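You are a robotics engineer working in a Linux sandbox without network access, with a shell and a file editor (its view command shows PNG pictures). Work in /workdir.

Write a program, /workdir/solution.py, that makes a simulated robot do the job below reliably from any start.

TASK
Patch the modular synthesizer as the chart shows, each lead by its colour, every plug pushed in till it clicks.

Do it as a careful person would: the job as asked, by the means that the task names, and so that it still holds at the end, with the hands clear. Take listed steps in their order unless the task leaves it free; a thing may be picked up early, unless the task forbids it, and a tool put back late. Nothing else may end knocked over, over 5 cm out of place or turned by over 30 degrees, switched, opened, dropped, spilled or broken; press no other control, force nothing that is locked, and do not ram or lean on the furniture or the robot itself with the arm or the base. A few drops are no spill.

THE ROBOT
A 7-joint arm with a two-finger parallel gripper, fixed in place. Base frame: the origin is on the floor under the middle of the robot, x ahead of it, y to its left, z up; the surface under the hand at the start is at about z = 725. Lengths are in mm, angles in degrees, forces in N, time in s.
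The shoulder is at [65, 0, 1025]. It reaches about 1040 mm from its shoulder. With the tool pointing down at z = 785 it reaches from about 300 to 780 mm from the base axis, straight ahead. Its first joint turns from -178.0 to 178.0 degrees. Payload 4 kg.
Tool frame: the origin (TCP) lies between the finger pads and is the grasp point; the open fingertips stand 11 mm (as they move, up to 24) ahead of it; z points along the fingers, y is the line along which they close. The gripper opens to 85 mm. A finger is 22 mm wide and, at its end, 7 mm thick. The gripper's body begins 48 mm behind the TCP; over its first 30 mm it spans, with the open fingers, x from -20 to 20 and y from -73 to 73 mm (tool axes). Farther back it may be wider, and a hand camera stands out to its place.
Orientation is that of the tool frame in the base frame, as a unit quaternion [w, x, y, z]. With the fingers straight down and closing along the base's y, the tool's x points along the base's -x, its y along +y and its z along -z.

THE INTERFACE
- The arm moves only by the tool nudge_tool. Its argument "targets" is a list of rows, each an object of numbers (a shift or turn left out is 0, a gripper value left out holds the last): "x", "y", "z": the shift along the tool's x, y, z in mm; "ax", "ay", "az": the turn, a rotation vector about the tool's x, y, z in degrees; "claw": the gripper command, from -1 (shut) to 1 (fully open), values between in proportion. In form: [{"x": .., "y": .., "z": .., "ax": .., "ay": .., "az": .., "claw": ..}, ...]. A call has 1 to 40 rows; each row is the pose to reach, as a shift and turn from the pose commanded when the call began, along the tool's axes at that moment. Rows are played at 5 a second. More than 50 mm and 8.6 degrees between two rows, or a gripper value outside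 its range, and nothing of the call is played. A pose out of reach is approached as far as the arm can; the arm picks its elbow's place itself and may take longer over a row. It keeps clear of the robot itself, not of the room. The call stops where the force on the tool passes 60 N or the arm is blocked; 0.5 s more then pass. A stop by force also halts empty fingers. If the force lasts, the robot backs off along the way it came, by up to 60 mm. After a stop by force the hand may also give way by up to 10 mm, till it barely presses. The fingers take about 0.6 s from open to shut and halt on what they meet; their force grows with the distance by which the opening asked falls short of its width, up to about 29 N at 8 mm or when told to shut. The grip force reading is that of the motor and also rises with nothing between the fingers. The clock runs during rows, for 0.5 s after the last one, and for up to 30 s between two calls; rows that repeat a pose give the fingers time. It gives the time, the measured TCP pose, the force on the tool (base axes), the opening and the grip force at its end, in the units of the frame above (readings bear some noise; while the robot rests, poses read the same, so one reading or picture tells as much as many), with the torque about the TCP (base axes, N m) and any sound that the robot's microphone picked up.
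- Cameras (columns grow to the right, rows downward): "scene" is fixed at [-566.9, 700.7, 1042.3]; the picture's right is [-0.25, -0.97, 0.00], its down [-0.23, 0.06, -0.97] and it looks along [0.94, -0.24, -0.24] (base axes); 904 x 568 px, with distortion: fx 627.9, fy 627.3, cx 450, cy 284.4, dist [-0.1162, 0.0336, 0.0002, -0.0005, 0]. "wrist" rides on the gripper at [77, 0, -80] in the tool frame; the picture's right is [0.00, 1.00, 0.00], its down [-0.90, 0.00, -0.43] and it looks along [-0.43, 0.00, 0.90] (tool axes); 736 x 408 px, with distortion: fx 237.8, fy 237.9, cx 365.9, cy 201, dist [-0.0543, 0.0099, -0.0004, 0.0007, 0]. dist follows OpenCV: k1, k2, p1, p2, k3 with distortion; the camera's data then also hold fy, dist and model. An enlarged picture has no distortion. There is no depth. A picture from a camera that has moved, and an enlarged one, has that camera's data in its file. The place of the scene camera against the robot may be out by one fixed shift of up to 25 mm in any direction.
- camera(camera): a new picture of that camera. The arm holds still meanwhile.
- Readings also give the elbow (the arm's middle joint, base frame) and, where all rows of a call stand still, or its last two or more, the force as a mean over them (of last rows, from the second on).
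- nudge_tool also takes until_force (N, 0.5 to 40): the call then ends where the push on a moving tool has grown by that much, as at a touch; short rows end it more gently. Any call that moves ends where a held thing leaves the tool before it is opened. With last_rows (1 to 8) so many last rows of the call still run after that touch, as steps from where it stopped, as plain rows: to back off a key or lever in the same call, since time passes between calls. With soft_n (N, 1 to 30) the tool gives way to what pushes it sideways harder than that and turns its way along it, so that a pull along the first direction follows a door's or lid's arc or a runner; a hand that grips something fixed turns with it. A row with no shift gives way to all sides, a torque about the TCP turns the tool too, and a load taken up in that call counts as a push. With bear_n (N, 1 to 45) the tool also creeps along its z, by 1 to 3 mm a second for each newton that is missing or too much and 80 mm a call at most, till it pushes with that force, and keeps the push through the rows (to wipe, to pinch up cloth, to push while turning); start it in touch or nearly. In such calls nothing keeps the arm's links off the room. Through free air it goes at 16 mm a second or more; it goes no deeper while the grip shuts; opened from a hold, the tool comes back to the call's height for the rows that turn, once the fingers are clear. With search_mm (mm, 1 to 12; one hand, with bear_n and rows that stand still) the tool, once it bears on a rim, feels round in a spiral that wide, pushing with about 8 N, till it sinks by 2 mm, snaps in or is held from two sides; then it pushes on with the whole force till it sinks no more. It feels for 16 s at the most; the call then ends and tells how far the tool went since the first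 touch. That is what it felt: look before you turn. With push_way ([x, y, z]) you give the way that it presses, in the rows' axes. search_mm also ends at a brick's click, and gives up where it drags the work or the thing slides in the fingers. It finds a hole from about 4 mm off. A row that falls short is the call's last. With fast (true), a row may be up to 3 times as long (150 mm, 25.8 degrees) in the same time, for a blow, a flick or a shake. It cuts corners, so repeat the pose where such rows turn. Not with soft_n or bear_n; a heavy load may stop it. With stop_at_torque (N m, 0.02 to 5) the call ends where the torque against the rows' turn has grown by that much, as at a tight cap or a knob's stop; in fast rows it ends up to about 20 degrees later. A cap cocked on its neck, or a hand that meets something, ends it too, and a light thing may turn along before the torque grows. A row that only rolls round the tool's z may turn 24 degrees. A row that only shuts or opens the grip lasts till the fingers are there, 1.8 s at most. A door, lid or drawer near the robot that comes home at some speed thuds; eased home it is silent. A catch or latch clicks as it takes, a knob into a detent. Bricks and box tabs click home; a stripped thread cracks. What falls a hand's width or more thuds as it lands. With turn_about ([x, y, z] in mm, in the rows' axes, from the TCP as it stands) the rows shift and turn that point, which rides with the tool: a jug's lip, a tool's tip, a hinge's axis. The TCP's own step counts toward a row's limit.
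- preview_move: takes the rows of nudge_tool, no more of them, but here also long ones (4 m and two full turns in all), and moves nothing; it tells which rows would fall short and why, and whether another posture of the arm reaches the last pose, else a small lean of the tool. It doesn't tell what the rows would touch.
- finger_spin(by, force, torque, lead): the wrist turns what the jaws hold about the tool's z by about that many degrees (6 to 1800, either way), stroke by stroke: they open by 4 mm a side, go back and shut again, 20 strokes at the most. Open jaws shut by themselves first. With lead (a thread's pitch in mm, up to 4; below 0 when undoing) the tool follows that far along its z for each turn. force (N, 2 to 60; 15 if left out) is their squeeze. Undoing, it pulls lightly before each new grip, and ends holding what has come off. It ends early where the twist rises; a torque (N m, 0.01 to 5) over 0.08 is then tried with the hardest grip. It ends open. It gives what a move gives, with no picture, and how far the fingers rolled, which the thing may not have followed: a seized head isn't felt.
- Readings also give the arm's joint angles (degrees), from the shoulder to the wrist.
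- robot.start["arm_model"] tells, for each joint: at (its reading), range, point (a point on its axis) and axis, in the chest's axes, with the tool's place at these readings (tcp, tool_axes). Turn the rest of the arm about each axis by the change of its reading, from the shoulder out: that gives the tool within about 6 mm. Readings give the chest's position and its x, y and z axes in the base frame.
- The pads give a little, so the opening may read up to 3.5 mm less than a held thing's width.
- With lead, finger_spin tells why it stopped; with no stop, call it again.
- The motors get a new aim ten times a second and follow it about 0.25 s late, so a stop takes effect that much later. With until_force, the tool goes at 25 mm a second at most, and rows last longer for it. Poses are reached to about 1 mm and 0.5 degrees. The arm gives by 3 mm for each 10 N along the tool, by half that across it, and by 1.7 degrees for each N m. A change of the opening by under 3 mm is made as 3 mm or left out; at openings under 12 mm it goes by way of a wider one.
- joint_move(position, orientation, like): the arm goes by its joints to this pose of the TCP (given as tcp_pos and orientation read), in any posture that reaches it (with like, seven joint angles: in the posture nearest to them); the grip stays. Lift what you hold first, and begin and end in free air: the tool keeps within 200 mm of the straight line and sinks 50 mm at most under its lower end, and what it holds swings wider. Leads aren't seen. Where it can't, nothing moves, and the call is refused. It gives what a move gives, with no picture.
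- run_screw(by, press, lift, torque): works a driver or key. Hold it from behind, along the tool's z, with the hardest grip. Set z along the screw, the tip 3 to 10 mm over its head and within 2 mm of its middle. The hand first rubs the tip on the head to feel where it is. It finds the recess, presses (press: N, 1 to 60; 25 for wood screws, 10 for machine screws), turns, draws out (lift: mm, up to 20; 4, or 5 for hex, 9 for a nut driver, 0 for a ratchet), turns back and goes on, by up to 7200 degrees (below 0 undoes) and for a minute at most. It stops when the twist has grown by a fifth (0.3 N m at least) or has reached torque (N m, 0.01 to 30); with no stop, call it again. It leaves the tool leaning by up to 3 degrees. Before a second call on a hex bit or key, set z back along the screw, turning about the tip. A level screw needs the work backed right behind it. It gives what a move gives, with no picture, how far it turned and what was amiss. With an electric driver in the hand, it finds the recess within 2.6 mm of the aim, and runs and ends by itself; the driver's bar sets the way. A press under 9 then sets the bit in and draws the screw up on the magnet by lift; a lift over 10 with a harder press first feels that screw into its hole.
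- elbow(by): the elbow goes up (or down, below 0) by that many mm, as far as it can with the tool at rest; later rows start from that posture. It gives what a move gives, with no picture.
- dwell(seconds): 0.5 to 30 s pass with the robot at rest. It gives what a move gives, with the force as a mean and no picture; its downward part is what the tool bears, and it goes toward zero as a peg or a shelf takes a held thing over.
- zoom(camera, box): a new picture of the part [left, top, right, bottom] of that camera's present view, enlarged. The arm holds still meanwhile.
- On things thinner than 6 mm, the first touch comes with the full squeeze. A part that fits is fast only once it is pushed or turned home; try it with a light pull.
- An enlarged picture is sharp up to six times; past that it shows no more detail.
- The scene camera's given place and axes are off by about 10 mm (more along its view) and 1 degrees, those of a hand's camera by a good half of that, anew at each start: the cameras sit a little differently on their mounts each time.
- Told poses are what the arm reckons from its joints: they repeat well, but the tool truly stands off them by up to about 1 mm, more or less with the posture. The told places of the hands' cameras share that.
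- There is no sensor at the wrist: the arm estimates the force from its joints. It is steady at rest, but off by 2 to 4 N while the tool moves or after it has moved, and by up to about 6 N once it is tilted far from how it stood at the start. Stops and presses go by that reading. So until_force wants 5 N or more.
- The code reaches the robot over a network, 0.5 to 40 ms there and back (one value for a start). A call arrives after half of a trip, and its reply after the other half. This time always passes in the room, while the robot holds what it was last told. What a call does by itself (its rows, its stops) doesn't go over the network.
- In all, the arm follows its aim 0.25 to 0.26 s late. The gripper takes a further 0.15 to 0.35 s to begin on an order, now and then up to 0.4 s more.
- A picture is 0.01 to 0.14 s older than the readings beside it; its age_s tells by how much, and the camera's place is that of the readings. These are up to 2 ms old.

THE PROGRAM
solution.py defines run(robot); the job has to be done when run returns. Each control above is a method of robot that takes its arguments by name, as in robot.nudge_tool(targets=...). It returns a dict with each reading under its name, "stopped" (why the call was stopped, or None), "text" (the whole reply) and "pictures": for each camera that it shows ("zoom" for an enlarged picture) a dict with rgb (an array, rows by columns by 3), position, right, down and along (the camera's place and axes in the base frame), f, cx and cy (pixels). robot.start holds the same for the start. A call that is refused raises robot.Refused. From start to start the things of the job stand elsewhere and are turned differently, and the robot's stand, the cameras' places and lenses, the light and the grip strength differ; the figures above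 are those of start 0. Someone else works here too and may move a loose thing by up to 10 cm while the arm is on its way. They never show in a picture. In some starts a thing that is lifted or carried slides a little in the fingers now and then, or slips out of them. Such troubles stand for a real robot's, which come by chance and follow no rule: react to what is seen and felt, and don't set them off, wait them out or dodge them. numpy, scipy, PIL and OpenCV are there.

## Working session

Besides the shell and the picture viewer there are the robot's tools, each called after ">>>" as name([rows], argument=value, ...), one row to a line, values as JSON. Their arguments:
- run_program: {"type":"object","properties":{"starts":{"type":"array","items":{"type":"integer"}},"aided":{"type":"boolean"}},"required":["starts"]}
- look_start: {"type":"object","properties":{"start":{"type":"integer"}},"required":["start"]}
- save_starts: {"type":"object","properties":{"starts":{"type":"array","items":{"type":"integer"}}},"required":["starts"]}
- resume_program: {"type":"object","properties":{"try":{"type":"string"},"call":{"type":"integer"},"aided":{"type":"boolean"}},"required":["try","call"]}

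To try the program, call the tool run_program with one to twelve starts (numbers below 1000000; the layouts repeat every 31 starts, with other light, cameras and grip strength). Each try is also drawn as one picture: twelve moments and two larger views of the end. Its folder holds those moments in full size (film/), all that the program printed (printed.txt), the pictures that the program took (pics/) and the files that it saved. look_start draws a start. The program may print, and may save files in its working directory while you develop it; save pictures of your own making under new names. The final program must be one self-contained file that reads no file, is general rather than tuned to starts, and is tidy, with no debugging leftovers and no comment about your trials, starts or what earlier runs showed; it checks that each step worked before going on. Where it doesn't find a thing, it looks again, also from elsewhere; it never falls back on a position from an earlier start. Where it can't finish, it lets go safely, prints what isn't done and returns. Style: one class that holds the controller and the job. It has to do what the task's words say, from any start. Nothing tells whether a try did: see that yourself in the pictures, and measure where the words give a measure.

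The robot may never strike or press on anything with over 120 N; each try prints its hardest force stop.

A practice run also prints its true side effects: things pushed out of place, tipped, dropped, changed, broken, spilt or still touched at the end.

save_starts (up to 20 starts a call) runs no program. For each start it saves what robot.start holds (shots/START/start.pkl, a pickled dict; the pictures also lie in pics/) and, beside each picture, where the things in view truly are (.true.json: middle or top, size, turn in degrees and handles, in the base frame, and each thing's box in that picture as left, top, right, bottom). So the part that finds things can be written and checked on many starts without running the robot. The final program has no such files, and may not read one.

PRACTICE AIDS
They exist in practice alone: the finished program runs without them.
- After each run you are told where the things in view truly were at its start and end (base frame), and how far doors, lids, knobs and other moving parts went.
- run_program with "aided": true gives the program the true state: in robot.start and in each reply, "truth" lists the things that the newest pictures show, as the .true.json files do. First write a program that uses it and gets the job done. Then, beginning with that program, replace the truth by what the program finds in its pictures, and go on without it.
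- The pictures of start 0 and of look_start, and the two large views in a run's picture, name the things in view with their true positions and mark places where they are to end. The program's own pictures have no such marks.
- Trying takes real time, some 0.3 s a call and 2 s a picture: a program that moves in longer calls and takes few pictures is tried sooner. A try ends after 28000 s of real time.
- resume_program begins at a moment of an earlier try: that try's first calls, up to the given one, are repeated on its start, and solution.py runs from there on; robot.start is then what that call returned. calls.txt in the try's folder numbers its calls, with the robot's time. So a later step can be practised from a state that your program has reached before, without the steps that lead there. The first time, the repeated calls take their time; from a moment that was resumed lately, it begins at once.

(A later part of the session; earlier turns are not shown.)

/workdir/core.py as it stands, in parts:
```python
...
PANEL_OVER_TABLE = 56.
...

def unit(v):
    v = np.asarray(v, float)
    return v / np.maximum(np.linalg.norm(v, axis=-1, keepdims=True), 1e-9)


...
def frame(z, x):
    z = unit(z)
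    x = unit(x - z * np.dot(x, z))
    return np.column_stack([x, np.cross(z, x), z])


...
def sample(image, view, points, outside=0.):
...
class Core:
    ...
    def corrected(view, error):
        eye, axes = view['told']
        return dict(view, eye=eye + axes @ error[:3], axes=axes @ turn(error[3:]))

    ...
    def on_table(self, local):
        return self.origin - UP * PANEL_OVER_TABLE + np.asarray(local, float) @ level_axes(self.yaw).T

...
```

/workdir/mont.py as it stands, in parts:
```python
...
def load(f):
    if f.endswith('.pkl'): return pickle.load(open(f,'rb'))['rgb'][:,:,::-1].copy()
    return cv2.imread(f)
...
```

View /workdir/v/m.jpg

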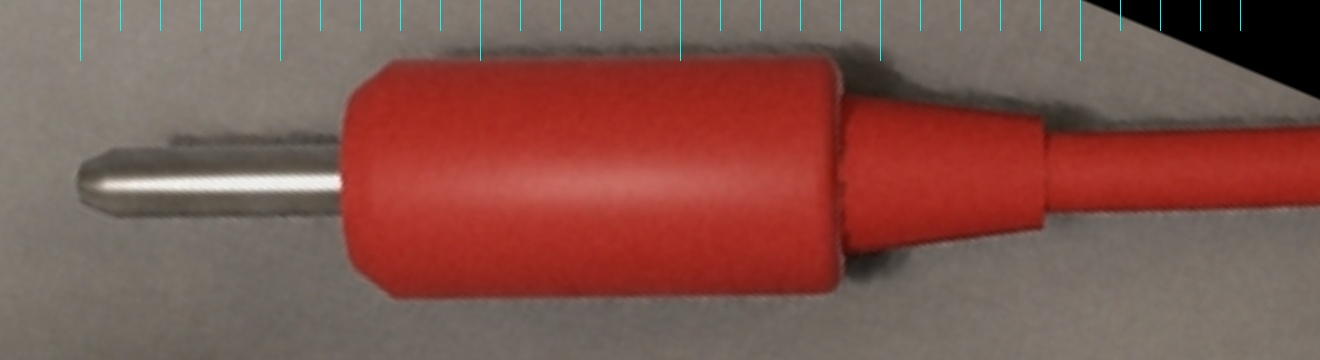

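```bash
cd /workdir && python3 - <<'EOF'
s=open('core.py').read()
s=s.replace('''

def unit(v):''','''
HUES = {'red': (3, 11), 'orange': (24, 10), 'yellow': (47, 13), 'green': (130, 32), 'blue': (219, 20),
        'purple': (268, 27)}
TIP = 26.
BARREL = np.array([(12, 4.5), (10, 6), (-11.3, 6), (-12, 5.3)])
PIN = np.array([(TIP, 0.8), (TIP - 2, 1.75)])


def unit(v):''',1)
s+='''
    # ---- plugs in pictures

    @staticmethod
    def balanced(rgb):
        some = rgb[::6, ::6].reshape(-1, 3) + 1.
        some = some[(some.mean(1) > 50) & (some.max(1) < 252)]
        chroma, white = some / some.mean(1, keepdims=True), np.array([1.05, 1, 0.95])
        for tolerance in (0.25, 0.12, 0.06):
            grey = np.abs(chroma / white - 1).max(1, initial=0) < tolerance
            if grey.sum() > 50:
                white = np.median(chroma[grey], 0)
        return cv2.GaussianBlur((rgb / white / 255).astype(np.float32), (0, 0), 0.6)

    def tint(self, view, colour):
        """How much each pixel looks like a lead of this colour, from 0 to 1."""
        if 'hsv' not in view:
            rgb = self.balanced(view['rgb'])
            view['hsv'], view['light'] = cv2.cvtColor(rgb, cv2.COLOR_RGB2HSV), np.log(rgb.mean(2) + 0.05)
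        if colour not in view:
            hue, saturation, value = np.moveaxis(view['hsv'], 2, 0)
            if colour == 'white':
                distance = max(view['eye'][2] - self.origin[2] + PANEL_OVER_TABLE, 100)
                shrink = min(1, distance / view['f'] / 0.8)
                small = cv2.resize(view['light'], None, fx=shrink, fy=shrink, interpolation=cv2.INTER_AREA)
                size = int(34 * view['f'] * shrink / distance) | 1
                ground = cv2.medianBlur(np.uint8(np.clip(small * 75 + 230, 0, 255)), size) / 75 - 230 / 75
                rise = view['light'] - cv2.resize(ground, view['light'].shape[::-1])
                like = np.clip((rise - 0.04) / 0.1, 0, 1) * np.clip((0.24 - saturation) / 0.08, 0, 1)
            else:
                middle, width = HUES[colour]
                apart = np.abs((hue - middle + 180) % 360 - 180)
                like = (np.clip((saturation - 0.17) / 0.25, 0, 1) * np.clip((1.15 - apart / width) / 0.3, 0, 1)
                        * np.clip((saturation * value - 0.035) / 0.04, 0, 1))
            view[colour] = like.astype(np.float32)
        return view[colour]

    @staticmethod
    def outline(middles, ways, eye):
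        """Points on the outlines of plugs seen from eye, their outward normals, and which lie on the pin."""
        ray = unit(middles - eye)
        side = unit(np.cross(ways, ray))
        ahead = np.cross(ray, side)
        cos, sin = np.sum(ways * ray, 1)[:, None], np.sum(ways * ahead, 1)[:, None]
        across = np.cross(ways, side)
        flanks = ([(t, 6, 0) for t in np.linspace(-10, 9, 7)] + [(-14.5, 3.7, 0), (-17, 3.4, 0), (-20, 3.05, 0)]
                  + [(t, 1.75, 1) for t in (17, 19.5, 22)])
        t, r, pin = np.array(flanks + [(t, -r, pin) for t, r, pin in flanks]).T
        points = [t[:, None] * ways[:, None] + r[:, None] * side[:, None]]
        normals, on_pin = [np.sign(r)[:, None] * side[:, None]], [pin]
        for rims, angles, pin in ((BARREL, (-50, -35, -20, -10, -5, 5, 10, 20, 35, 50, 125, 140, -125, -140), 0),
                                  (PIN, (-45, -15, 0, 15, 45), 1)):
            a, b = np.cos(np.radians(angles)), np.sin(np.radians(angles))
            flat = np.hypot(b, a * cos)
            t, r = np.moveaxis(rims[np.argmax((a * sin)[..., None] * rims[:, 0] + flat[..., None] * rims[:, 1], -1)],
                               -1, 0)
            lateral = r * b / np.maximum(flat, 1e-6)
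            deep = r * a * np.sum(across * ahead, 1)[:, None] / np.maximum(flat, 1e-6)
            points.append(t[..., None] * ways[:, None] + lateral[..., None] * side[:, None]
                          + deep[..., None] * across[:, None])
            normals.append(a[:, None] * ahead[:, None] + b[:, None] * side[:, None])
            on_pin.append(np.full(len(angles), pin))
        return middles[:, None] + np.concatenate(points, 1), np.concatenate(normals, 1), np.concatenate(on_pin) > 0

    def plug_match(self, view, colour, middles, ways, gap):
        """How well plugs at these places show in a picture; gap is the width in mm over which edges are judged."""
        key = colour, gap
        if key not in view:
            scale = view['f'] / np.linalg.norm(middles.mean(0) - view['eye'])
            layers = np.dstack([self.tint(view, colour), view['light']])
            view[key] = cv2.GaussianBlur(layers, (0, 0), max(0.5, 0.7 * gap * scale))
        points, normals, pin = self.outline(middles, ways, view['eye'])
        step = sample(view[key], view, points - gap * normals) - sample(view[key], view, points + gap * normals)
        contrast = np.tanh(np.abs(step[..., 1]) / 0.25)
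        body = step[..., 0] / 0.85
        if colour == 'white':
            body = 0.3 * body + 0.7 * contrast * np.where(step[..., 1] > 0, 1, 0.5)
        inner = middles[:, None] + np.array([7, 2, -3, -8, -16, -21])[:, None] * ways[:, None]
        filled = sample(view[key], view, inner)[..., 0].mean(1)
        return 0.65 * body[:, ~pin].mean(1) + 0.2 * contrast[:, pin].mean(1) + 0.15 * filled

    def fit_plug(self, views, colour, middle, way, shifts, tilts, gaps, cost=None):
        """Refines a plug's place; the rows of shifts and tilts are the spreads in which it is sought."""
        random = np.random.default_rng(0)
        shifts, tilts = np.array(shifts, float), np.array(tilts, float)
        count = len(shifts) + len(tilts)
        mean, spread = np.zeros(count), np.eye(count)

        def place(x):
            return middle + x[:, :len(shifts)] @ shifts, unit(way + x[:, len(shifts):] @ tilts)

        for gap in gaps:
            spread = spread + np.eye(count) * (0.06 * gap) ** 2
            for _ in range(4):
                x = np.vstack([mean, random.multivariate_normal(mean, spread, 250)])
                score = np.mean([self.plug_match(v, colour, *place(x), gap) for v in views], 0)
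                order = np.argsort(-score + (cost(*place(x)) if cost else 0))[:25]
                weights = np.linspace(1, 0.1, len(order))
                moved = x[order] - mean
                spread = 0.25 * spread + 0.75 * (moved.T * weights) @ moved / weights.sum()
                mean = weights @ x[order] / weights.sum()
        middles, ways = place(mean[None])
        return middles[0], ways[0], np.array([self.plug_match(v, colour, middles, ways, gaps[-1])[0] for v in views])

    def best_way(self, views, colour, middle):
        k = np.arange(400) + 0.5
        z, around = 1 - k / 200, k * 2.39996
        ways = np.column_stack([np.sqrt(1 - z * z) * np.cos(around), np.sqrt(1 - z * z) * np.sin(around), z])
        ways = np.tile(ways, (3, 1))
        middles = middle + ways * np.repeat([-4, 0, 4], 400)[:, None]
        k = np.argmax(np.mean([self.plug_match(v, colour, middles, ways, 2.) for v in views], 0))
        return middles[k], ways[k]

    def spot_plugs(self, views, colour, low, high):
        """Plugs of a colour within a box (axes of the table) that show in at least two of the pictures."""
        cell = 3.
        grid = np.stack(np.meshgrid(*[np.arange(a, b, cell) for a, b in zip(low, high)], indexing='ij'), -1)
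        points = self.on_table(grid.reshape(-1, 3)).astype(np.float32)
        fits = []
        for view in views:
            thick = cv2.distanceTransform(np.uint8(self.tint(view, colour) > 0.45), cv2.DIST_L2, 5)
            thick = cv2.GaussianBlur(thick, (0, 0), 0.7)
            radius = sample(thick, view, points) * ((points - view['eye']) @ view['axes'][:, 2]) / view['f']
            fits.append(np.clip(np.minimum(radius - 2.5, 11 - radius) / 3, 0, 1.2))
        fits = np.sort(fits, 0)
        score = fits[-2] + 0.3 * fits.sum(0) * (fits[-2] > 0)
        points, score = points[score > 0.5], score[score > 0.5]
        found = []
        while len(points) and len(found) < 8:
            peak = points[score.argmax()]
            distance = np.linalg.norm(points - peak, axis=1)
            middle = np.average(points[distance < 11], 0, score[distance < 11] ** 3)
            points, score = points[distance > 18], score[distance > 18]
            shown = sorted(views, key=lambda v: -sample(v[colour], v, middle + np.eye(3) * 2).sum())[:3]
            shown = shown[:2] + [v for v in shown[2:] if sample(v[colour], v, middle[None])[0] > 0.4]
            middle, way = self.best_way(shown, colour, middle)
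            middle, way, match = self.fit_plug(shown, colour, middle, way, np.eye(3) * 3,
                                               frame(way, np.roll(way, 1) + 0.3)[:, :2].T * 0.15, (2., 1.2))
            found.append((np.sort(match)[-2:].mean(), middle, way))
        return sorted(found, key=lambda plug: -plug[0])
'''
open('core.py','w').write(s)
EOF
cat > t.py <<'EOF'
from core import *
import pickle, json, time
class R: pass
for s in (0,2,12,17):
    r=R(); r.start=pickle.load(open(f'shots/{s}/start.pkl','rb')); c=Core(r)
    d=pickle.load(open(f'runs/010_start{s}/survey.pkl','rb')); c.origin,c.yaw,c.mount_error=d['origin'],d['yaw'],d['mount']
    V=[Core.corrected(v,d['mount']) for v in d['views']]
    T=np.array([t['centre'] for k in ('scene','wrist') for t in json.load(open(f'shots/{s}/pics/000_{k}.true.json'))['things'] if t['name']=='patch plug'])
    for col in ['white']+list(HUES):
        left=col in ('white','red','blue','yellow'); t=time.time()
        f=c.spot_plugs([V[4],V[6],V[3],V[0]] if left else [V[8],V[10],V[0]],col,[-450,-260,4] if left else [0,-260,4],[0,200,120] if left else [450,200,120])
        o=[]
        for sc,m,w in f[:4]:
            e=m+2*w-T; e=e[np.linalg.norm(e,axis=1).argmin()]; o.append('%.2f %s tilt %.0f'%(sc,e.round(1) if np.linalg.norm(e)<25 else 'h%.0f'%(m[2]-725),np.degrees(np.arcsin(w[2]))))
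        print(s,col,' | '.join(o),'%.1fs'%(time.time()-t))
EOF
python3 t.py
```

```text
0 white 0.63 [-0.6 -0.   1.5] tilt -4 | 0.62 h31 tilt -78 | 0.61 [-1.2 -0.8  2.2] tilt 37 | 0.58 h77 tilt -29 1.2s
0 red 0.71 [-1.5 -0.2  0.6] tilt 1 | 0.70 [-0.8  0.8  4.7] tilt -18 | 0.70 [-0.7  0.2  0.4] tilt -0 | 0.70 [-0.6  0.1  0.7] tilt 1 0.9s
0 orange 0.73 h11 tilt -1 | 0.73 h10 tilt -9 | 0.71 h10 tilt -16 | 0.70 h11 tilt -1 1.0s
0 yellow 0.64 [-14.9  -8.7  17.9] tilt -23 | 0.64 h41 tilt 31 | 0.64 h40 tilt 33 | 0.63 h42 tilt 33 0.9s
0 green 0.73 [ 1.6 -1.3  3.5] tilt 48 | 0.73 [ 0.8 -0.8  1.2] tilt 45 | 0.73 [ 0.5 -0.7  0.1] tilt 48 | 0.72 [ 0.5 -0.7  0.3] tilt 46 1.0s
0 blue 0.71 [-0.8  0.3  1.3] tilt -7 | 0.70 [-2.5 -1.7  6. ] tilt -22 | 0.70 [-1.  -0.4  1.2] tilt 2 | 0.69 [-1.  -0.3  1.1] tilt 6 1.0s
0 purple 0.65 h6 tilt 27 | 0.64 h8 tilt -23 | 0.64 h6 tilt -30 | 0.63 h10 tilt -36 1.1s
2 white 0.87 [-1.9  0.7  4.7] tilt -14 | 0.86 [-1.5  0.7  1.9] tilt -4 | 0.85 [-1.   0.2  3.2] tilt 16 | 0.79 h33 tilt 59 1.1s
2 red 0.84 [-1.1 -0.2  1.1] tilt -1 | 0.84 [-1.1 -0.1  0.8] tilt 4 | 0.81 [0.2 2.5 6.9] tilt -2 | 0.81 [-0.5  2.7  7.4] tilt -2 0.9s
2 orange 0.78 h9 tilt -2 | 0.73 h9 tilt -1 | 0.51 h53 tilt -56 | 0.49 h31 tilt -71 1.1s
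2 yellow 0.70 h40 tilt 17 | 0.70 h30 tilt -11 | 0.70 h26 tilt 14 | 0.69 [-2.5 -0.3  2.1] tilt -12 1.2s
2 green 0.80 [-1.7 -1.1  1.7] tilt 14 | 0.80 [-1.7 -1.2  1.7] tilt 14 | 0.78 [-1.4 -1.4  0.5] tilt 14 | 0.77 [-1.  -1.5 -0.5] tilt 17 0.9s
2 blue 0.77 h16 tilt -13 | 0.75 h8 tilt 8 | 0.74 h7 tilt 20 | 0.74 h7 tilt -5 1.0s
2 purple 0.74 [-8.6 -1.4 12.6] tilt 36 | 0.74 [-8.6 -1.4 12.5] tilt 36 | 0.70 [-15.3  -1.7  19.6] tilt 38 | 0.69 h114 tilt -33 1.1s
12 white 0.75 [-0.2 -0.1  0.5] tilt 41 | 0.70 [-0.6 -0.4 12.1] tilt 71 | 0.70 [-2.   0.5 13.9] tilt -62 | 0.70 [-0.7 -0.5 12. ] tilt 71 1.1s
12 red 0.83 [0.2 0.3 2.2] tilt -0 | 0.82 [-0.7  0.2  0.2] tilt -0 | 0.79 [-0.2 -0.4  0.1] tilt 5 | 0.79 [ 0.2 -0.4  1.4] tilt -1 1.2s
12 orange 0.72 h7 tilt 3 | 0.72 h7 tilt 1 | 0.70 h6 tilt -0 | 0.61 h64 tilt 55 1.3s
12 yellow 0.68 [-4.8  5.   8.1] tilt -0 | 0.66 [-5.2  0.   5.3] tilt -36 | 0.66 [-2.7  0.7  2.6] tilt 0 | 0.65 [-6.9  6.8  9.7] tilt 25 0.9s
12 green 0.78 [-2.3  0.   3.1] tilt -49 | 0.75 [-2.5 -1.3 -0.5] tilt 24 | 0.75 [-2.4 -0.7  0.8] tilt 16 | 0.73 [-1.3 -1.  -0.4] tilt 42 1.0s
12 blue 0.75 h6 tilt 0 | 0.74 [-1.2 -0.2  0.2] tilt 6 | 0.74 h10 tilt -20 | 0.71 [-2.2  0.6  5.6] tilt 21 1.0s
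12 purple 0.70 [-2.6  0.6  0.7] tilt -26 | 0.70 [-3.8  1.8  3.2] tilt 28 | 0.69 h7 tilt 18 | 0.69 [-2.9  0.8  1. ] tilt 18 1.0s
17 white 0.68 h63 tilt -31 | 0.67 h39 tilt -26 | 0.67 h49 tilt -21 | 0.66 h20 tilt -27 0.9s
17 red 0.91 h31 tilt -9 | 0.91 h34 tilt -10 | 0.89 h31 tilt -10 | 0.88 h44 tilt 61 0.9s
17 orange 0.83 h8 tilt -9 | 0.82 h8 tilt 1 | 0.82 h8 tilt -2 | 0.80 h7 tilt 11 0.9s
17 yellow 0.78 h38 tilt -31 | 0.72 h37 tilt -32 | 0.72 [-6.2 -6.6 18.3] tilt 10 | 0.69 [-7.  -6.5 13.7] tilt 15 1.0s
17 green 0.75 [-1.3 -0.5  7.4] tilt -53 | 0.75 [-1.4 -0.5  8.3] tilt -52 | 0.74 [-0.4 -1.7  1.6] tilt 21 | 0.74 [-0.4 -1.7  1.6] tilt 23 0.8s
17 blue 0.83 h35 tilt -12 | 0.83 h32 tilt 60 | 0.82 h6 tilt -0 | 0.82 h50 tilt 65 1.0s
17 purple 0.76 [ 0.4 -1.2 -1. ] tilt 22 | 0.75 [ 0.6 -0.7 -2.2] tilt -19 | 0.75 [ 0.  -1.6  0.1] tilt 19 | 0.74 [-0.7 -1.5  1.6] tilt -33 0.9s
```

```bash
cd /workdir && ls && cat core.py && cat solution.py
```

```text
__pycache__
ba0.py
core.py
dev.py
f0.py
mont.py
pics
runs
shots
solution.py
start0
t.py
v
import numpy as np
import cv2
from scipy.optimize import least_squares
from scipy.spatial.transform import Rotation

UP = np.array([0., 0., 1.])
SWIVELS = np.radians(np.arange(-60, 61, 5.))

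SLOPE = np.radians(20)
PANEL_OVER_TABLE = 56.
TABLE_GUESS = 725.
JACKS = {(c, r): np.array([50 * (c - 2.5), 40. * (1 - r), 0.])
         for c in range(6) for r in range(3) if (c, r) != (0, 2)}
KNOBS = np.array([[50 * (c - 2.5), 68., 6.] for c in range(6)])

HUES = {'red': (3, 11), 'orange': (24, 10), 'yellow': (47, 13), 'green': (130, 32), 'blue': (219, 20),
        'purple': (268, 27)}
TIP = 26.
BARREL = np.array([(12, 4.5), (10, 6), (-11.3, 6), (-12, 5.3)])
PIN = np.array([(TIP, 0.8), (TIP - 2, 1.75)])


def unit(v):
    v = np.asarray(v, float)
    return v / np.maximum(np.linalg.norm(v, axis=-1, keepdims=True), 1e-9)


def turn(rotvec):
    return Rotation.from_rotvec(rotvec).as_matrix()


def rotvec(matrix):
    return Rotation.from_matrix(matrix).as_rotvec()


def about_z(angle):
    c, s, o = np.cos(angle), np.sin(angle), np.zeros_like(angle)
    return np.stack([c, -s, o, s, c, o, o, o, o + 1], -1).reshape(np.shape(angle) + (3, 3))


def about_y(angle):
    c, s, o = np.cos(angle), np.sin(angle), np.zeros_like(angle)
    return np.stack([c, o, s, o, o + 1, o, -s, o, c], -1).reshape(np.shape(angle) + (3, 3))


def frame(z, x):
    z = unit(z)
    x = unit(x - z * np.dot(x, z))
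    return np.column_stack([x, np.cross(z, x), z])


def level_axes(yaw):
    back = np.array([np.cos(yaw), np.sin(yaw), 0.])
    return np.column_stack([np.cross(back, UP), back, UP])


def panel_axes(yaw):
    return level_axes(yaw) @ turn([SLOPE, 0, 0])


def project(view, points):
    v = (points - view['eye']) @ view['axes']
    depth = np.maximum(v[..., 2], 1)
    x, y = v[..., 0] / depth, v[..., 1] / depth
    if 'dist' in view:
        k1, k2, p1, p2, k3 = view['dist']
        r = np.minimum(x * x + y * y, 6)
        s = 1 + r * (k1 + r * (k2 + r * k3))
        x, y = (x * s + 2 * p1 * x * y + p2 * (r + 2 * x * x),
                y * s + p1 * (r + 2 * y * y) + 2 * p2 * x * y)
    return np.stack([view['cx'] + view['f'] * x, view['cy'] + view.get('fy', view['f']) * y], -1)


def sample(image, view, points, outside=0.):
    uv = project(view, points).astype(np.float32)
    shape = uv.shape[:-1]
    count = int(np.prod(shape))
    width = min(count, 1024)
    flat = np.resize(uv.reshape(-1, 2), (-(-count // width), width, 2))
    values = cv2.remap(image, flat, None, cv2.INTER_LINEAR, borderValue=(outside,) * 4)
    return values.reshape((-1,) + image.shape[2:])[:count].reshape(shape + image.shape[2:])


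def sheet(origin, a, b, along_a, along_b):
    return origin + along_a[None, :, None] * a + along_b[:, None, None] * b


def disc(size):
    return cv2.getStructuringElement(cv2.MORPH_ELLIPSE, (size, size))


class Core:
    def __init__(self, robot):
        self.robot = robot
        self.reading = robot.start
        self.aim = self.pose()
        self.grip = 1.
        model = robot.start['arm_model']
        points = np.array(model['point']) @ np.array(robot.start['chest axes']) + robot.start['chest position']
        self.joint_range = np.array(model['range'])
        self.shoulder = np.r_[points[0, :2], points[1, 2]]
        self.links = np.linalg.norm(np.diff([points[1], points[3], points[5], self.aim[0]], axis=0), axis=1)
        self.flange = np.eye(3)
        self.flange = self.forward(np.array(model['at']))[1].T @ self.aim[1]
        self.mount_error = np.zeros(6)
        wrist = self.make_view(robot.start['pictures']['wrist'], True)
        self.lens = {k: wrist[k] for k in ('f', 'fy', 'cx', 'cy', 'dist') if k in wrist}
        self.size = wrist['rgb'].shape[1::-1]
        p, r = self.aim
        self.told_mount = r.T @ (wrist['eye'] - p), r.T @ wrist['axes']
        self.origin = self.yaw = None

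    # ---- arm

    def pose(self):
        w, x, y, z = self.reading['orientation']
        return np.array(self.reading['tcp_pos'], float), Rotation.from_quat([x, y, z, w]).as_matrix()

    def joints(self):
        return np.array(self.reading['joint angles'], float)

    def forward(self, q):
        """TCP, tool axes, elbow and wrist for joint angles (any leading shape)."""
        q = np.radians(q)
        upper = about_z(q[..., 0]) @ about_y(q[..., 1])
        fore = upper @ about_z(-q[..., 2]) @ about_y(q[..., 3])
        hand = fore @ about_z(-q[..., 4]) @ about_y(q[..., 5]) @ about_z(-q[..., 6])
        elbow = self.shoulder + self.links[0] * upper[..., 2]
        wrist = elbow + self.links[1] * fore[..., 2]
        return wrist + self.links[2] * hand[..., 2], hand @ self.flange, elbow, wrist

    def postures(self, p, r):
        """Joint angles [wrist flip, swivel] that reach a pose, and each one's room to the joints' ends."""
        a, b, c = self.links
        reach = p - c * r[:, 2] - self.shoulder
        span = np.linalg.norm(reach)
        line = reach / span
        bend = np.arccos(np.clip((span ** 2 - a * a - b * b) / (2 * a * b), -1, 1))
        lift = np.arctan2(b * np.sin(bend), a + b * np.cos(bend))
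        high = unit(UP - line * line[2])
        out = np.cos(SWIVELS)[:, None] * high + np.sin(SWIVELS)[:, None] * np.cross(line, high)
        upper, hinge = np.cos(lift) * line + np.sin(lift) * out, np.cross(out, line)
        q1, q2 = np.arctan2(upper[:, 1], upper[:, 0]), np.arccos(upper[:, 2])
        heading = np.arctan2(line[1], line[0])
        behind = np.cos(q1 - heading) < -0.3
        q1, q2 = np.where(behind, q1 - np.pi * np.sign(q1), q1), np.where(behind, -q2, q2)
        axes = about_z(q1) @ about_y(q2)
        q3 = np.arctan2(np.sum(hinge * axes[..., 0], 1), np.sum(hinge * axes[..., 1], 1))
        rest = np.swapaxes(axes @ about_z(-q3) @ about_y(bend), 1, 2) @ r @ self.flange.T
        both = []
        for side in (1, -1):
            both.append(np.column_stack([
                q1, q2, q3, np.full_like(q1, bend), -np.arctan2(side * rest[:, 1, 2], side * rest[:, 0, 2]),
                side * np.arccos(np.clip(rest[:, 2, 2], -1, 1)),
                -np.arctan2(side * rest[:, 2, 1], -side * rest[:, 2, 0])]))
        q = np.degrees(both)
        room = np.minimum(q - self.joint_range[:, 0], self.joint_range[:, 1] - q)
        room[..., 3] *= 3
        return q, room.min(-1)

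    def rows(self, poses, step, swing):
        """Poses along straight lines through the given ones, from the commanded pose on."""
        out = []
        p0, r0 = self.aim
        for p, r in poses:
            w = rotvec(r0.T @ r)
            n = int(np.ceil(max(1, np.linalg.norm(p - p0) / step, np.degrees(np.linalg.norm(w)) / swing)))
            out += [(p0 + (p - p0) * i / n, r0 @ turn(w * i / n)) for i in range(1, n + 1)]
            p0, r0 = p, r
        return out

    def relative(self, poses):
        p0, r0 = self.aim
        keys = 'x', 'y', 'z', 'ax', 'ay', 'az'
        return [dict(zip(keys, map(float, np.r_[r0.T @ (p - p0), np.degrees(rotvec(r0.T @ r))])))
                for p, r in poses]

    def move(self, *poses, step=35., swing=7., settle=0, **options):
        path = self.rows(poses, step, swing) + [poses[-1]] * settle
        for i in range(0, len(path), 20):
            part = path[i:i + 20]
            self.reading = self.robot.nudge_tool(targets=self.relative(part), **options)
            self.aim = part[-1]
            if self.reading['stopped'] or self.off(self.aim) > 12:
                self.aim = self.pose()
                return False
        return True

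    def off(self, pose):
        p, r = self.pose()
        return np.linalg.norm(p - pose[0]) + 150 * np.linalg.norm(rotvec(r.T @ pose[1]))

    def fingers(self, opening):
        self.grip = float(np.clip(opening / 42.5 - 1, -1, 1))
        self.reading = self.robot.nudge_tool(targets=[{'claw': self.grip}])
        return self.reading['opening']

    def jump(self, p, r, q):
        x, y, z, w = Rotation.from_matrix(r).as_quat()
        self.reading = self.robot.joint_move(position=[float(v) for v in p], like=[float(v) for v in q],
                                             orientation=[float(v) for v in (w, x, y, z)])
        arrived = self.off((p, r)) < 12
        self.aim = (p, r) if arrived else self.pose()
        return arrived

    # ---- cameras

    def make_view(self, picture, on_hand):
        view = {k: picture[k] for k in ('rgb', 'f', 'fy', 'cx', 'cy', 'dist') if k in picture}
        u, _, vt = np.linalg.svd(np.column_stack([picture['right'], picture['down'], picture['along']]))
        view['eye'], view['axes'] = np.array(picture['position'], float), u @ vt
        view['told'] = view['eye'], view['axes']
        return self.corrected(view, self.mount_error) if on_hand else view

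    @staticmethod
    def corrected(view, error):
        eye, axes = view['told']
        return dict(view, eye=eye + axes @ error[:3], axes=axes @ turn(error[3:]))

    def camera_at(self, p, r):
        told = p + r @ self.told_mount[0], r @ self.told_mount[1]
        return self.corrected(dict(self.lens, told=told), self.mount_error)

    def looking(self, eye, target, top):
        along = unit(target - eye)
        down = unit(along * np.dot(top, along) - top)
        r = np.column_stack([np.cross(down, along), down, along]) @ self.told_mount[1].T
        return eye - r @ self.told_mount[0], r

    def picture(self):
        return self.make_view(self.robot.camera(camera='wrist')['pictures']['wrist'], True)

    def close_up(self, point, half_width):
        camera = self.camera_at(*self.pose())
        depth = max((point - camera['eye']) @ camera['axes'][:, 2], 30)
        size = np.array(self.size, float)
        half = size / 2 * np.clip(camera['f'] * half_width / depth / (size[0] / 2), 1 / 6, 0.9)
        middle = np.clip(project(camera, point), half, size - half)
        box = [int(round(v)) for v in np.r_[middle - half, middle + half]]
        return self.make_view(self.robot.zoom(camera='wrist', box=box)['pictures']['zoom'], True)

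    # ---- the synthesizer

    def on_panel(self, local):
        return self.origin + np.asarray(local, float) @ panel_axes(self.yaw).T

    def on_table(self, local):
        return self.origin - UP * PANEL_OVER_TABLE + np.asarray(local, float) @ level_axes(self.yaw).T

    def search_panel(self, view, heights):
        grey = view['rgb'].astype(np.float32).mean(2)
        ground = cv2.morphologyEx(grey, cv2.MORPH_CLOSE, disc(17))
        dark = np.minimum(cv2.GaussianBlur((ground - grey) / (ground + 10), (0, 0), 1.3), 0.35)
        dull = (1 - cv2.GaussianBlur(grey, (0, 0), 1.3) / (ground + 1)
                + np.clip(0.5 - ground / np.percentile(grey, 98), 0, 1)).astype(np.float32)
        marks = np.vstack([list(JACKS.values()), KNOBS])
        blank = np.array([(50 * (c - 2), v, 0) for c in range(5) for v in (-40, 0, 40, 68)]
                         + [(-125, -40, 0)] * 3 + [(u, v, 0) for u in (-143, 143) for v in (0, 40)], float)
        points = np.vstack([marks, blank])
        kinds = [(round(z, 1), i < len(marks)) for i, z in enumerate((points @ panel_axes(0).T)[:, 2])]
        cell, rim = 3., 60
        xs, ys = np.arange(-300, 1000, cell), np.arange(-950, 950, cell)
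        best = (-1,)
        for height in heights:
            planes = {}
            for z, marked in set(kinds):
                grid = sheet(UP * (height + z), np.eye(3)[0], np.eye(3)[1], xs, ys)
                planes[z, marked] = (sample(dark, view, grid) / len(marks) if marked
                                     else -sample(dull, view, grid, 0.1) / len(blank))
            for yaw in np.radians(np.arange(-90, 91, 2.)):
                shifts = np.round((points @ panel_axes(yaw).T)[:, :2] / cell).astype(int)
                score = np.zeros((len(ys) - 2 * rim, len(xs) - 2 * rim), np.float32)
                for (i, j), kind in zip(shifts, kinds):
                    score += planes[kind][rim + j:len(ys) - rim + j, rim + i:len(xs) - rim + i]
                j, i = np.unravel_index(score.argmax(), score.shape)
                if score[j, i] > best[0]:
                    best = score[j, i], np.array([xs[i + rim], ys[j + rim], height]), yaw
        return best

    def find_rings(self, view, reach, jacks=JACKS, least=0.6):
        """Where the printed rings round the jacks lie in the picture: {jack: (column, row)}."""
        cell = 0.25
        ticks = np.arange(-8, 8.01, cell)
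        radius = np.hypot(*np.meshgrid(ticks, ticks))
        pattern = cv2.GaussianBlur(((radius < 4.3) | (radius > 6.5)).astype(np.float32), (0, 0), 1.2)
        mask = ((radius > 4.7) & (radius < 7.9)).astype(np.float32)
        grey = np.log(view['rgb'].astype(np.float32).mean(2) + 12)
        ticks = np.arange(-8 - reach, 8.01 + reach, cell)
        u, v, _ = panel_axes(self.yaw).T
        found = {}
        for jack in jacks:
            middle = self.on_panel(JACKS[jack])
            patch = sample(grey, view, sheet(middle, u, v, ticks, ticks), -1)
            if np.mean(patch < 0) > 0.3:
                continue
            match = np.nan_to_num(cv2.matchTemplate(patch, pattern, cv2.TM_CCOEFF_NORMED, mask=mask), posinf=0)
            j, i = np.unravel_index(match.argmax(), match.shape)
            if match[j, i] < least or not (0 < i < len(match) - 1 and 0 < j < len(match) - 1):
                continue
            offset = [k + 0.5 * (a - c) / (a - 2 * b + c - 1e-9) for k, (a, b, c)
                      in ((i, match[j, i - 1:i + 2]), (j, match[j - 1:j + 2, i]))]
            du, dv = np.array(offset) * cell - reach
            found[jack] = project(view, middle + du * u + dv * v)
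        return found

    def fit_panel(self, sightings):
        """Fits the panel's place and the hand camera's mount to the rings seen from several poses."""
        def residuals(x):
            out = [(x[2:3] - TABLE_GUESS - PANEL_OVER_TABLE) / 2, x[4:7] / [6, 6, 12], x[7:10] / 0.012]
            for k, (view, rings) in enumerate(sightings):
                slack = x[10 + 6 * k:16 + 6 * k]
                points = x[:3] + np.array([JACKS[j] for j in rings]) @ panel_axes(x[3]).T
                seen = project(self.corrected(view, x[4:10] + slack), points)
                out += [(seen - np.array(list(rings.values()))).ravel() / 0.3, slack[:3] / 0.5, slack[3:] / 0.002]
            return np.concatenate(out)

        x = np.r_[self.origin, self.yaw, self.mount_error, np.zeros(6 * len(sightings))]
        scale = np.r_[1, 1, 1, 0.005, [1, 1, 1, 0.005, 0.005, 0.005] * (len(sightings) + 1)]
        x = least_squares(residuals, x, x_scale=scale).x
        fit = least_squares(residuals, x, x_scale=scale, loss='soft_l1', f_scale=2)
        self.origin, self.yaw, self.mount_error = fit.x[:3], fit.x[3], fit.x[4:10]
        self.fit = fit
        return np.median(np.abs(fit.fun))

    # ---- plugs in pictures

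    @staticmethod
    def balanced(rgb):
        some = rgb[::6, ::6].reshape(-1, 3) + 1.
        some = some[(some.mean(1) > 50) & (some.max(1) < 252)]
        chroma, white = some / some.mean(1, keepdims=True), np.array([1.05, 1, 0.95])
        for tolerance in (0.25, 0.12, 0.06):
            grey = np.abs(chroma / white - 1).max(1, initial=0) < tolerance
            if grey.sum() > 50:
                white = np.median(chroma[grey], 0)
        return cv2.GaussianBlur((rgb / white / 255).astype(np.float32), (0, 0), 0.6)

    def tint(self, view, colour):
        """How much each pixel looks like a lead of this colour, from 0 to 1."""
        if 'hsv' not in view:
            rgb = self.balanced(view['rgb'])
            view['hsv'], view['light'] = cv2.cvtColor(rgb, cv2.COLOR_RGB2HSV), np.log(rgb.mean(2) + 0.05)
        if colour not in view:
            hue, saturation, value = np.moveaxis(view['hsv'], 2, 0)
            if colour == 'white':
                distance = max(view['eye'][2] - self.origin[2] + PANEL_OVER_TABLE, 100)
                shrink = min(1, distance / view['f'] / 0.8)
                small = cv2.resize(view['light'], None, fx=shrink, fy=shrink, interpolation=cv2.INTER_AREA)
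                size = int(34 * view['f'] * shrink / distance) | 1
                ground = cv2.medianBlur(np.uint8(np.clip(small * 75 + 230, 0, 255)), size) / 75 - 230 / 75
                rise = view['light'] - cv2.resize(ground, view['light'].shape[::-1])
                like = np.clip((rise - 0.04) / 0.1, 0, 1) * np.clip((0.24 - saturation) / 0.08, 0, 1)
            else:
                middle, width = HUES[colour]
                apart = np.abs((hue - middle + 180) % 360 - 180)
                like = (np.clip((saturation - 0.17) / 0.25, 0, 1) * np.clip((1.15 - apart / width) / 0.3, 0, 1)
                        * np.clip((saturation * value - 0.035) / 0.04, 0, 1))
            view[colour] = like.astype(np.float32)
        return view[colour]

    @staticmethod
    def outline(middles, ways, eye):
        """Points on the outlines of plugs seen from eye, their outward normals, and which lie on the pin."""
        ray = unit(middles - eye)
        side = unit(np.cross(ways, ray))
        ahead = np.cross(ray, side)
        cos, sin = np.sum(ways * ray, 1)[:, None], np.sum(ways * ahead, 1)[:, None]
        across = np.cross(ways, side)
        flanks = ([(t, 6, 0) for t in np.linspace(-10, 9, 7)] + [(-14.5, 3.7, 0), (-17, 3.4, 0), (-20, 3.05, 0)]
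                  + [(t, 1.75, 1) for t in (17, 19.5, 22)])
        t, r, pin = np.array(flanks + [(t, -r, pin) for t, r, pin in flanks]).T
        points = [t[:, None] * ways[:, None] + r[:, None] * side[:, None]]
        normals, on_pin = [np.sign(r)[:, None] * side[:, None]], [pin]
        for rims, angles, pin in ((BARREL, (-50, -35, -20, -10, -5, 5, 10, 20, 35, 50, 125, 140, -125, -140), 0),
                                  (PIN, (-45, -15, 0, 15, 45), 1)):
            a, b = np.cos(np.radians(angles)), np.sin(np.radians(angles))
            flat = np.hypot(b, a * cos)
            t, r = np.moveaxis(rims[np.argmax((a * sin)[..., None] * rims[:, 0] + flat[..., None] * rims[:, 1], -1)],
                               -1, 0)
            lateral = r * b / np.maximum(flat, 1e-6)
            deep = r * a * np.sum(across * ahead, 1)[:, None] / np.maximum(flat, 1e-6)
            points.append(t[..., None] * ways[:, None] + lateral[..., None] * side[:, None]
                          + deep[..., None] * across[:, None])
            normals.append(a[:, None] * ahead[:, None] + b[:, None] * side[:, None])
            on_pin.append(np.full(len(angles), pin))
        return middles[:, None] + np.concatenate(points, 1), np.concatenate(normals, 1), np.concatenate(on_pin) > 0

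    def plug_match(self, view, colour, middles, ways, gap):
        """How well plugs at these places show in a picture; gap is the width in mm over which edges are judged."""
        key = colour, gap
        if key not in view:
            scale = view['f'] / np.linalg.norm(middles.mean(0) - view['eye'])
            layers = np.dstack([self.tint(view, colour), view['light']])
            view[key] = cv2.GaussianBlur(layers, (0, 0), max(0.5, 0.7 * gap * scale))
        points, normals, pin = self.outline(middles, ways, view['eye'])
        step = sample(view[key], view, points - gap * normals) - sample(view[key], view, points + gap * normals)
        contrast = np.tanh(np.abs(step[..., 1]) / 0.25)
        body = step[..., 0] / 0.85
        if colour == 'white':
            body = 0.3 * body + 0.7 * contrast * np.where(step[..., 1] > 0, 1, 0.5)
        inner = middles[:, None] + np.array([7, 2, -3, -8, -16, -21])[:, None] * ways[:, None]
        filled = sample(view[key], view, inner)[..., 0].mean(1)
        return 0.65 * body[:, ~pin].mean(1) + 0.2 * contrast[:, pin].mean(1) + 0.15 * filled

    def fit_plug(self, views, colour, middle, way, shifts, tilts, gaps, cost=None):
        """Refines a plug's place; the rows of shifts and tilts are the spreads in which it is sought."""
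        random = np.random.default_rng(0)
        shifts, tilts = np.array(shifts, float), np.array(tilts, float)
        count = len(shifts) + len(tilts)
        mean, spread = np.zeros(count), np.eye(count)

        def place(x):
            return middle + x[:, :len(shifts)] @ shifts, unit(way + x[:, len(shifts):] @ tilts)

        for gap in gaps:
            spread = spread + np.eye(count) * (0.06 * gap) ** 2
            for _ in range(4):
                x = np.vstack([mean, random.multivariate_normal(mean, spread, 250)])
                score = np.mean([self.plug_match(v, colour, *place(x), gap) for v in views], 0)
                order = np.argsort(-score + (cost(*place(x)) if cost else 0))[:25]
                weights = np.linspace(1, 0.1, len(order))
                moved = x[order] - mean
                spread = 0.25 * spread + 0.75 * (moved.T * weights) @ moved / weights.sum()
                mean = weights @ x[order] / weights.sum()
        middles, ways = place(mean[None])
        return middles[0], ways[0], np.array([self.plug_match(v, colour, middles, ways, gaps[-1])[0] for v in views])

    def best_way(self, views, colour, middle):
        k = np.arange(400) + 0.5
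        z, around = 1 - k / 200, k * 2.39996
        ways = np.column_stack([np.sqrt(1 - z * z) * np.cos(around), np.sqrt(1 - z * z) * np.sin(around), z])
        ways = np.tile(ways, (3, 1))
        middles = middle + ways * np.repeat([-4, 0, 4], 400)[:, None]
        k = np.argmax(np.mean([self.plug_match(v, colour, middles, ways, 2.) for v in views], 0))
        return middles[k], ways[k]

    def spot_plugs(self, views, colour, low, high):
        """Plugs of a colour within a box (axes of the table) that show in at least two of the pictures."""
        cell = 3.
        grid = np.stack(np.meshgrid(*[np.arange(a, b, cell) for a, b in zip(low, high)], indexing='ij'), -1)
        points = self.on_table(grid.reshape(-1, 3)).astype(np.float32)
        fits = []
        for view in views:
            thick = cv2.distanceTransform(np.uint8(self.tint(view, colour) > 0.45), cv2.DIST_L2, 5)
            thick = cv2.GaussianBlur(thick, (0, 0), 0.7)
            radius = sample(thick, view, points) * ((points - view['eye']) @ view['axes'][:, 2]) / view['f']
            fits.append(np.clip(np.minimum(radius - 2.5, 11 - radius) / 3, 0, 1.2))
        fits = np.sort(fits, 0)
        score = fits[-2] + 0.3 * fits.sum(0) * (fits[-2] > 0)
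        points, score = points[score > 0.5], score[score > 0.5]
        found = []
        while len(points) and len(found) < 8:
            peak = points[score.argmax()]
            distance = np.linalg.norm(points - peak, axis=1)
            middle = np.average(points[distance < 11], 0, score[distance < 11] ** 3)
            points, score = points[distance > 18], score[distance > 18]
            shown = sorted(views, key=lambda v: -sample(v[colour], v, middle + np.eye(3) * 2).sum())[:3]
            shown = shown[:2] + [v for v in shown[2:] if sample(v[colour], v, middle[None])[0] > 0.4]
            middle, way = self.best_way(shown, colour, middle)
            middle, way, match = self.fit_plug(shown, colour, middle, way, np.eye(3) * 3,
                                               frame(way, np.roll(way, 1) + 0.3)[:, :2].T * 0.15, (2., 1.2))
            found.append((np.sort(match)[-2:].mean(), middle, way))
        return sorted(found, key=lambda plug: -plug[0])
import sys, os, time, pickle
sys.path.insert(0,'/workdir')
from core import *
def run(robot):
    t0=time.time()
    c=Core(robot); save={'views':[],'cal':[]}
    s,c.origin,c.yaw=c.search_panel(c.make_view(robot.start['pictures']['scene'],False),781+np.arange(-30,31,10.))
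    c.origin[2]=781
    log=open('log.txt','w')
    def go(eye,tgt,top):
        L=level_axes(c.yaw)
        p,r=c.looking(c.on_table(eye),c.on_table(tgt),L@np.array(top,float))
        q,room=c.postures(p,r); cost=-np.minimum(room,25)+np.abs(np.degrees(SWIVELS))*.2+np.abs(q-c.joints()).max(-1)*.05
        i=np.unravel_index(cost.argmin(),cost.shape)
        pv=robot.preview_move(targets=c.relative([(p,r)]))
        print(eye,top,'room',room.max().round(),q[i].round(),pv['text'],[k for k in pv],file=log)
        if 'fall short' in pv['text'] and 'none' not in pv['text']:
            try: ok=c.jump(p,r,q[i]); print('jump',ok,c.reading['text'] if not ok else '',file=log)
            except robot.Refused as e: print('refused',e,file=log); return False
        ok=c.move((p,r),settle=2); e=c.pose()
        print('  ',ok,(e[0]-p).round(1),c.joints(),c.reading['stopped'],file=log); return ok
    go([0,-110,340],[0,-10,56],[0,-1,0])
    v=c.picture(); save['views'].append(v)
    s,c.origin,c.yaw=c.search_panel(v,[771.,781.,791.,801.]); print(s,c.origin,np.degrees(c.yaw),file=log)
    S=[]
    for eye,top in (([0,-90,290],[0,-1,0]),([-110,-60,280],[-1,-.7,0]),([-60,-10,300],[-1,0,0]),([-20,-160,250],[0,-1,0]),([110,-60,280],[1,-1.5,0])):
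        go(eye,[0,10,56],top)
        v=c.close_up(c.origin,190); R=c.find_rings(v,12 if len(S)<2 else 8)
        if len(R)<5: continue
        S.append((v,R)); res=c.fit_panel(S)
        print('      ',len(R),res.round(2),c.origin.round(1),np.degrees(c.yaw).round(2),c.mount_error[:3].round(1),np.degrees(c.mount_error[3:]).round(2),file=log)
    save['cal']=S
    go([0,-90,300],[0,120,130],[0,-1,0]); save['views'].append(c.picture()); save['views'].append(c.close_up(c.on_table([0,190,140]),200))
    go([-100,-90,330],[0,120,130],[0,-1,0]); save['views'].append(c.close_up(c.on_table([0,190,140]),260))
    for u in (-240,-290,230,190):
        go([u,-100,330],[u,-10,0],[0,-1,0]); save['views'].append(c.picture()); save['views'].append(c.close_up(c.on_table([np.sign(u)*260,-30,0]),330))
    save.update(origin=c.origin,yaw=c.yaw,mount=c.mount_error,tool=c.told_mount)
    pickle.dump(save,open('survey.pkl','wb')); print('real',time.time()-t0,c.mount_error[:3].round(1),c.origin.round(1)); log.close()
```

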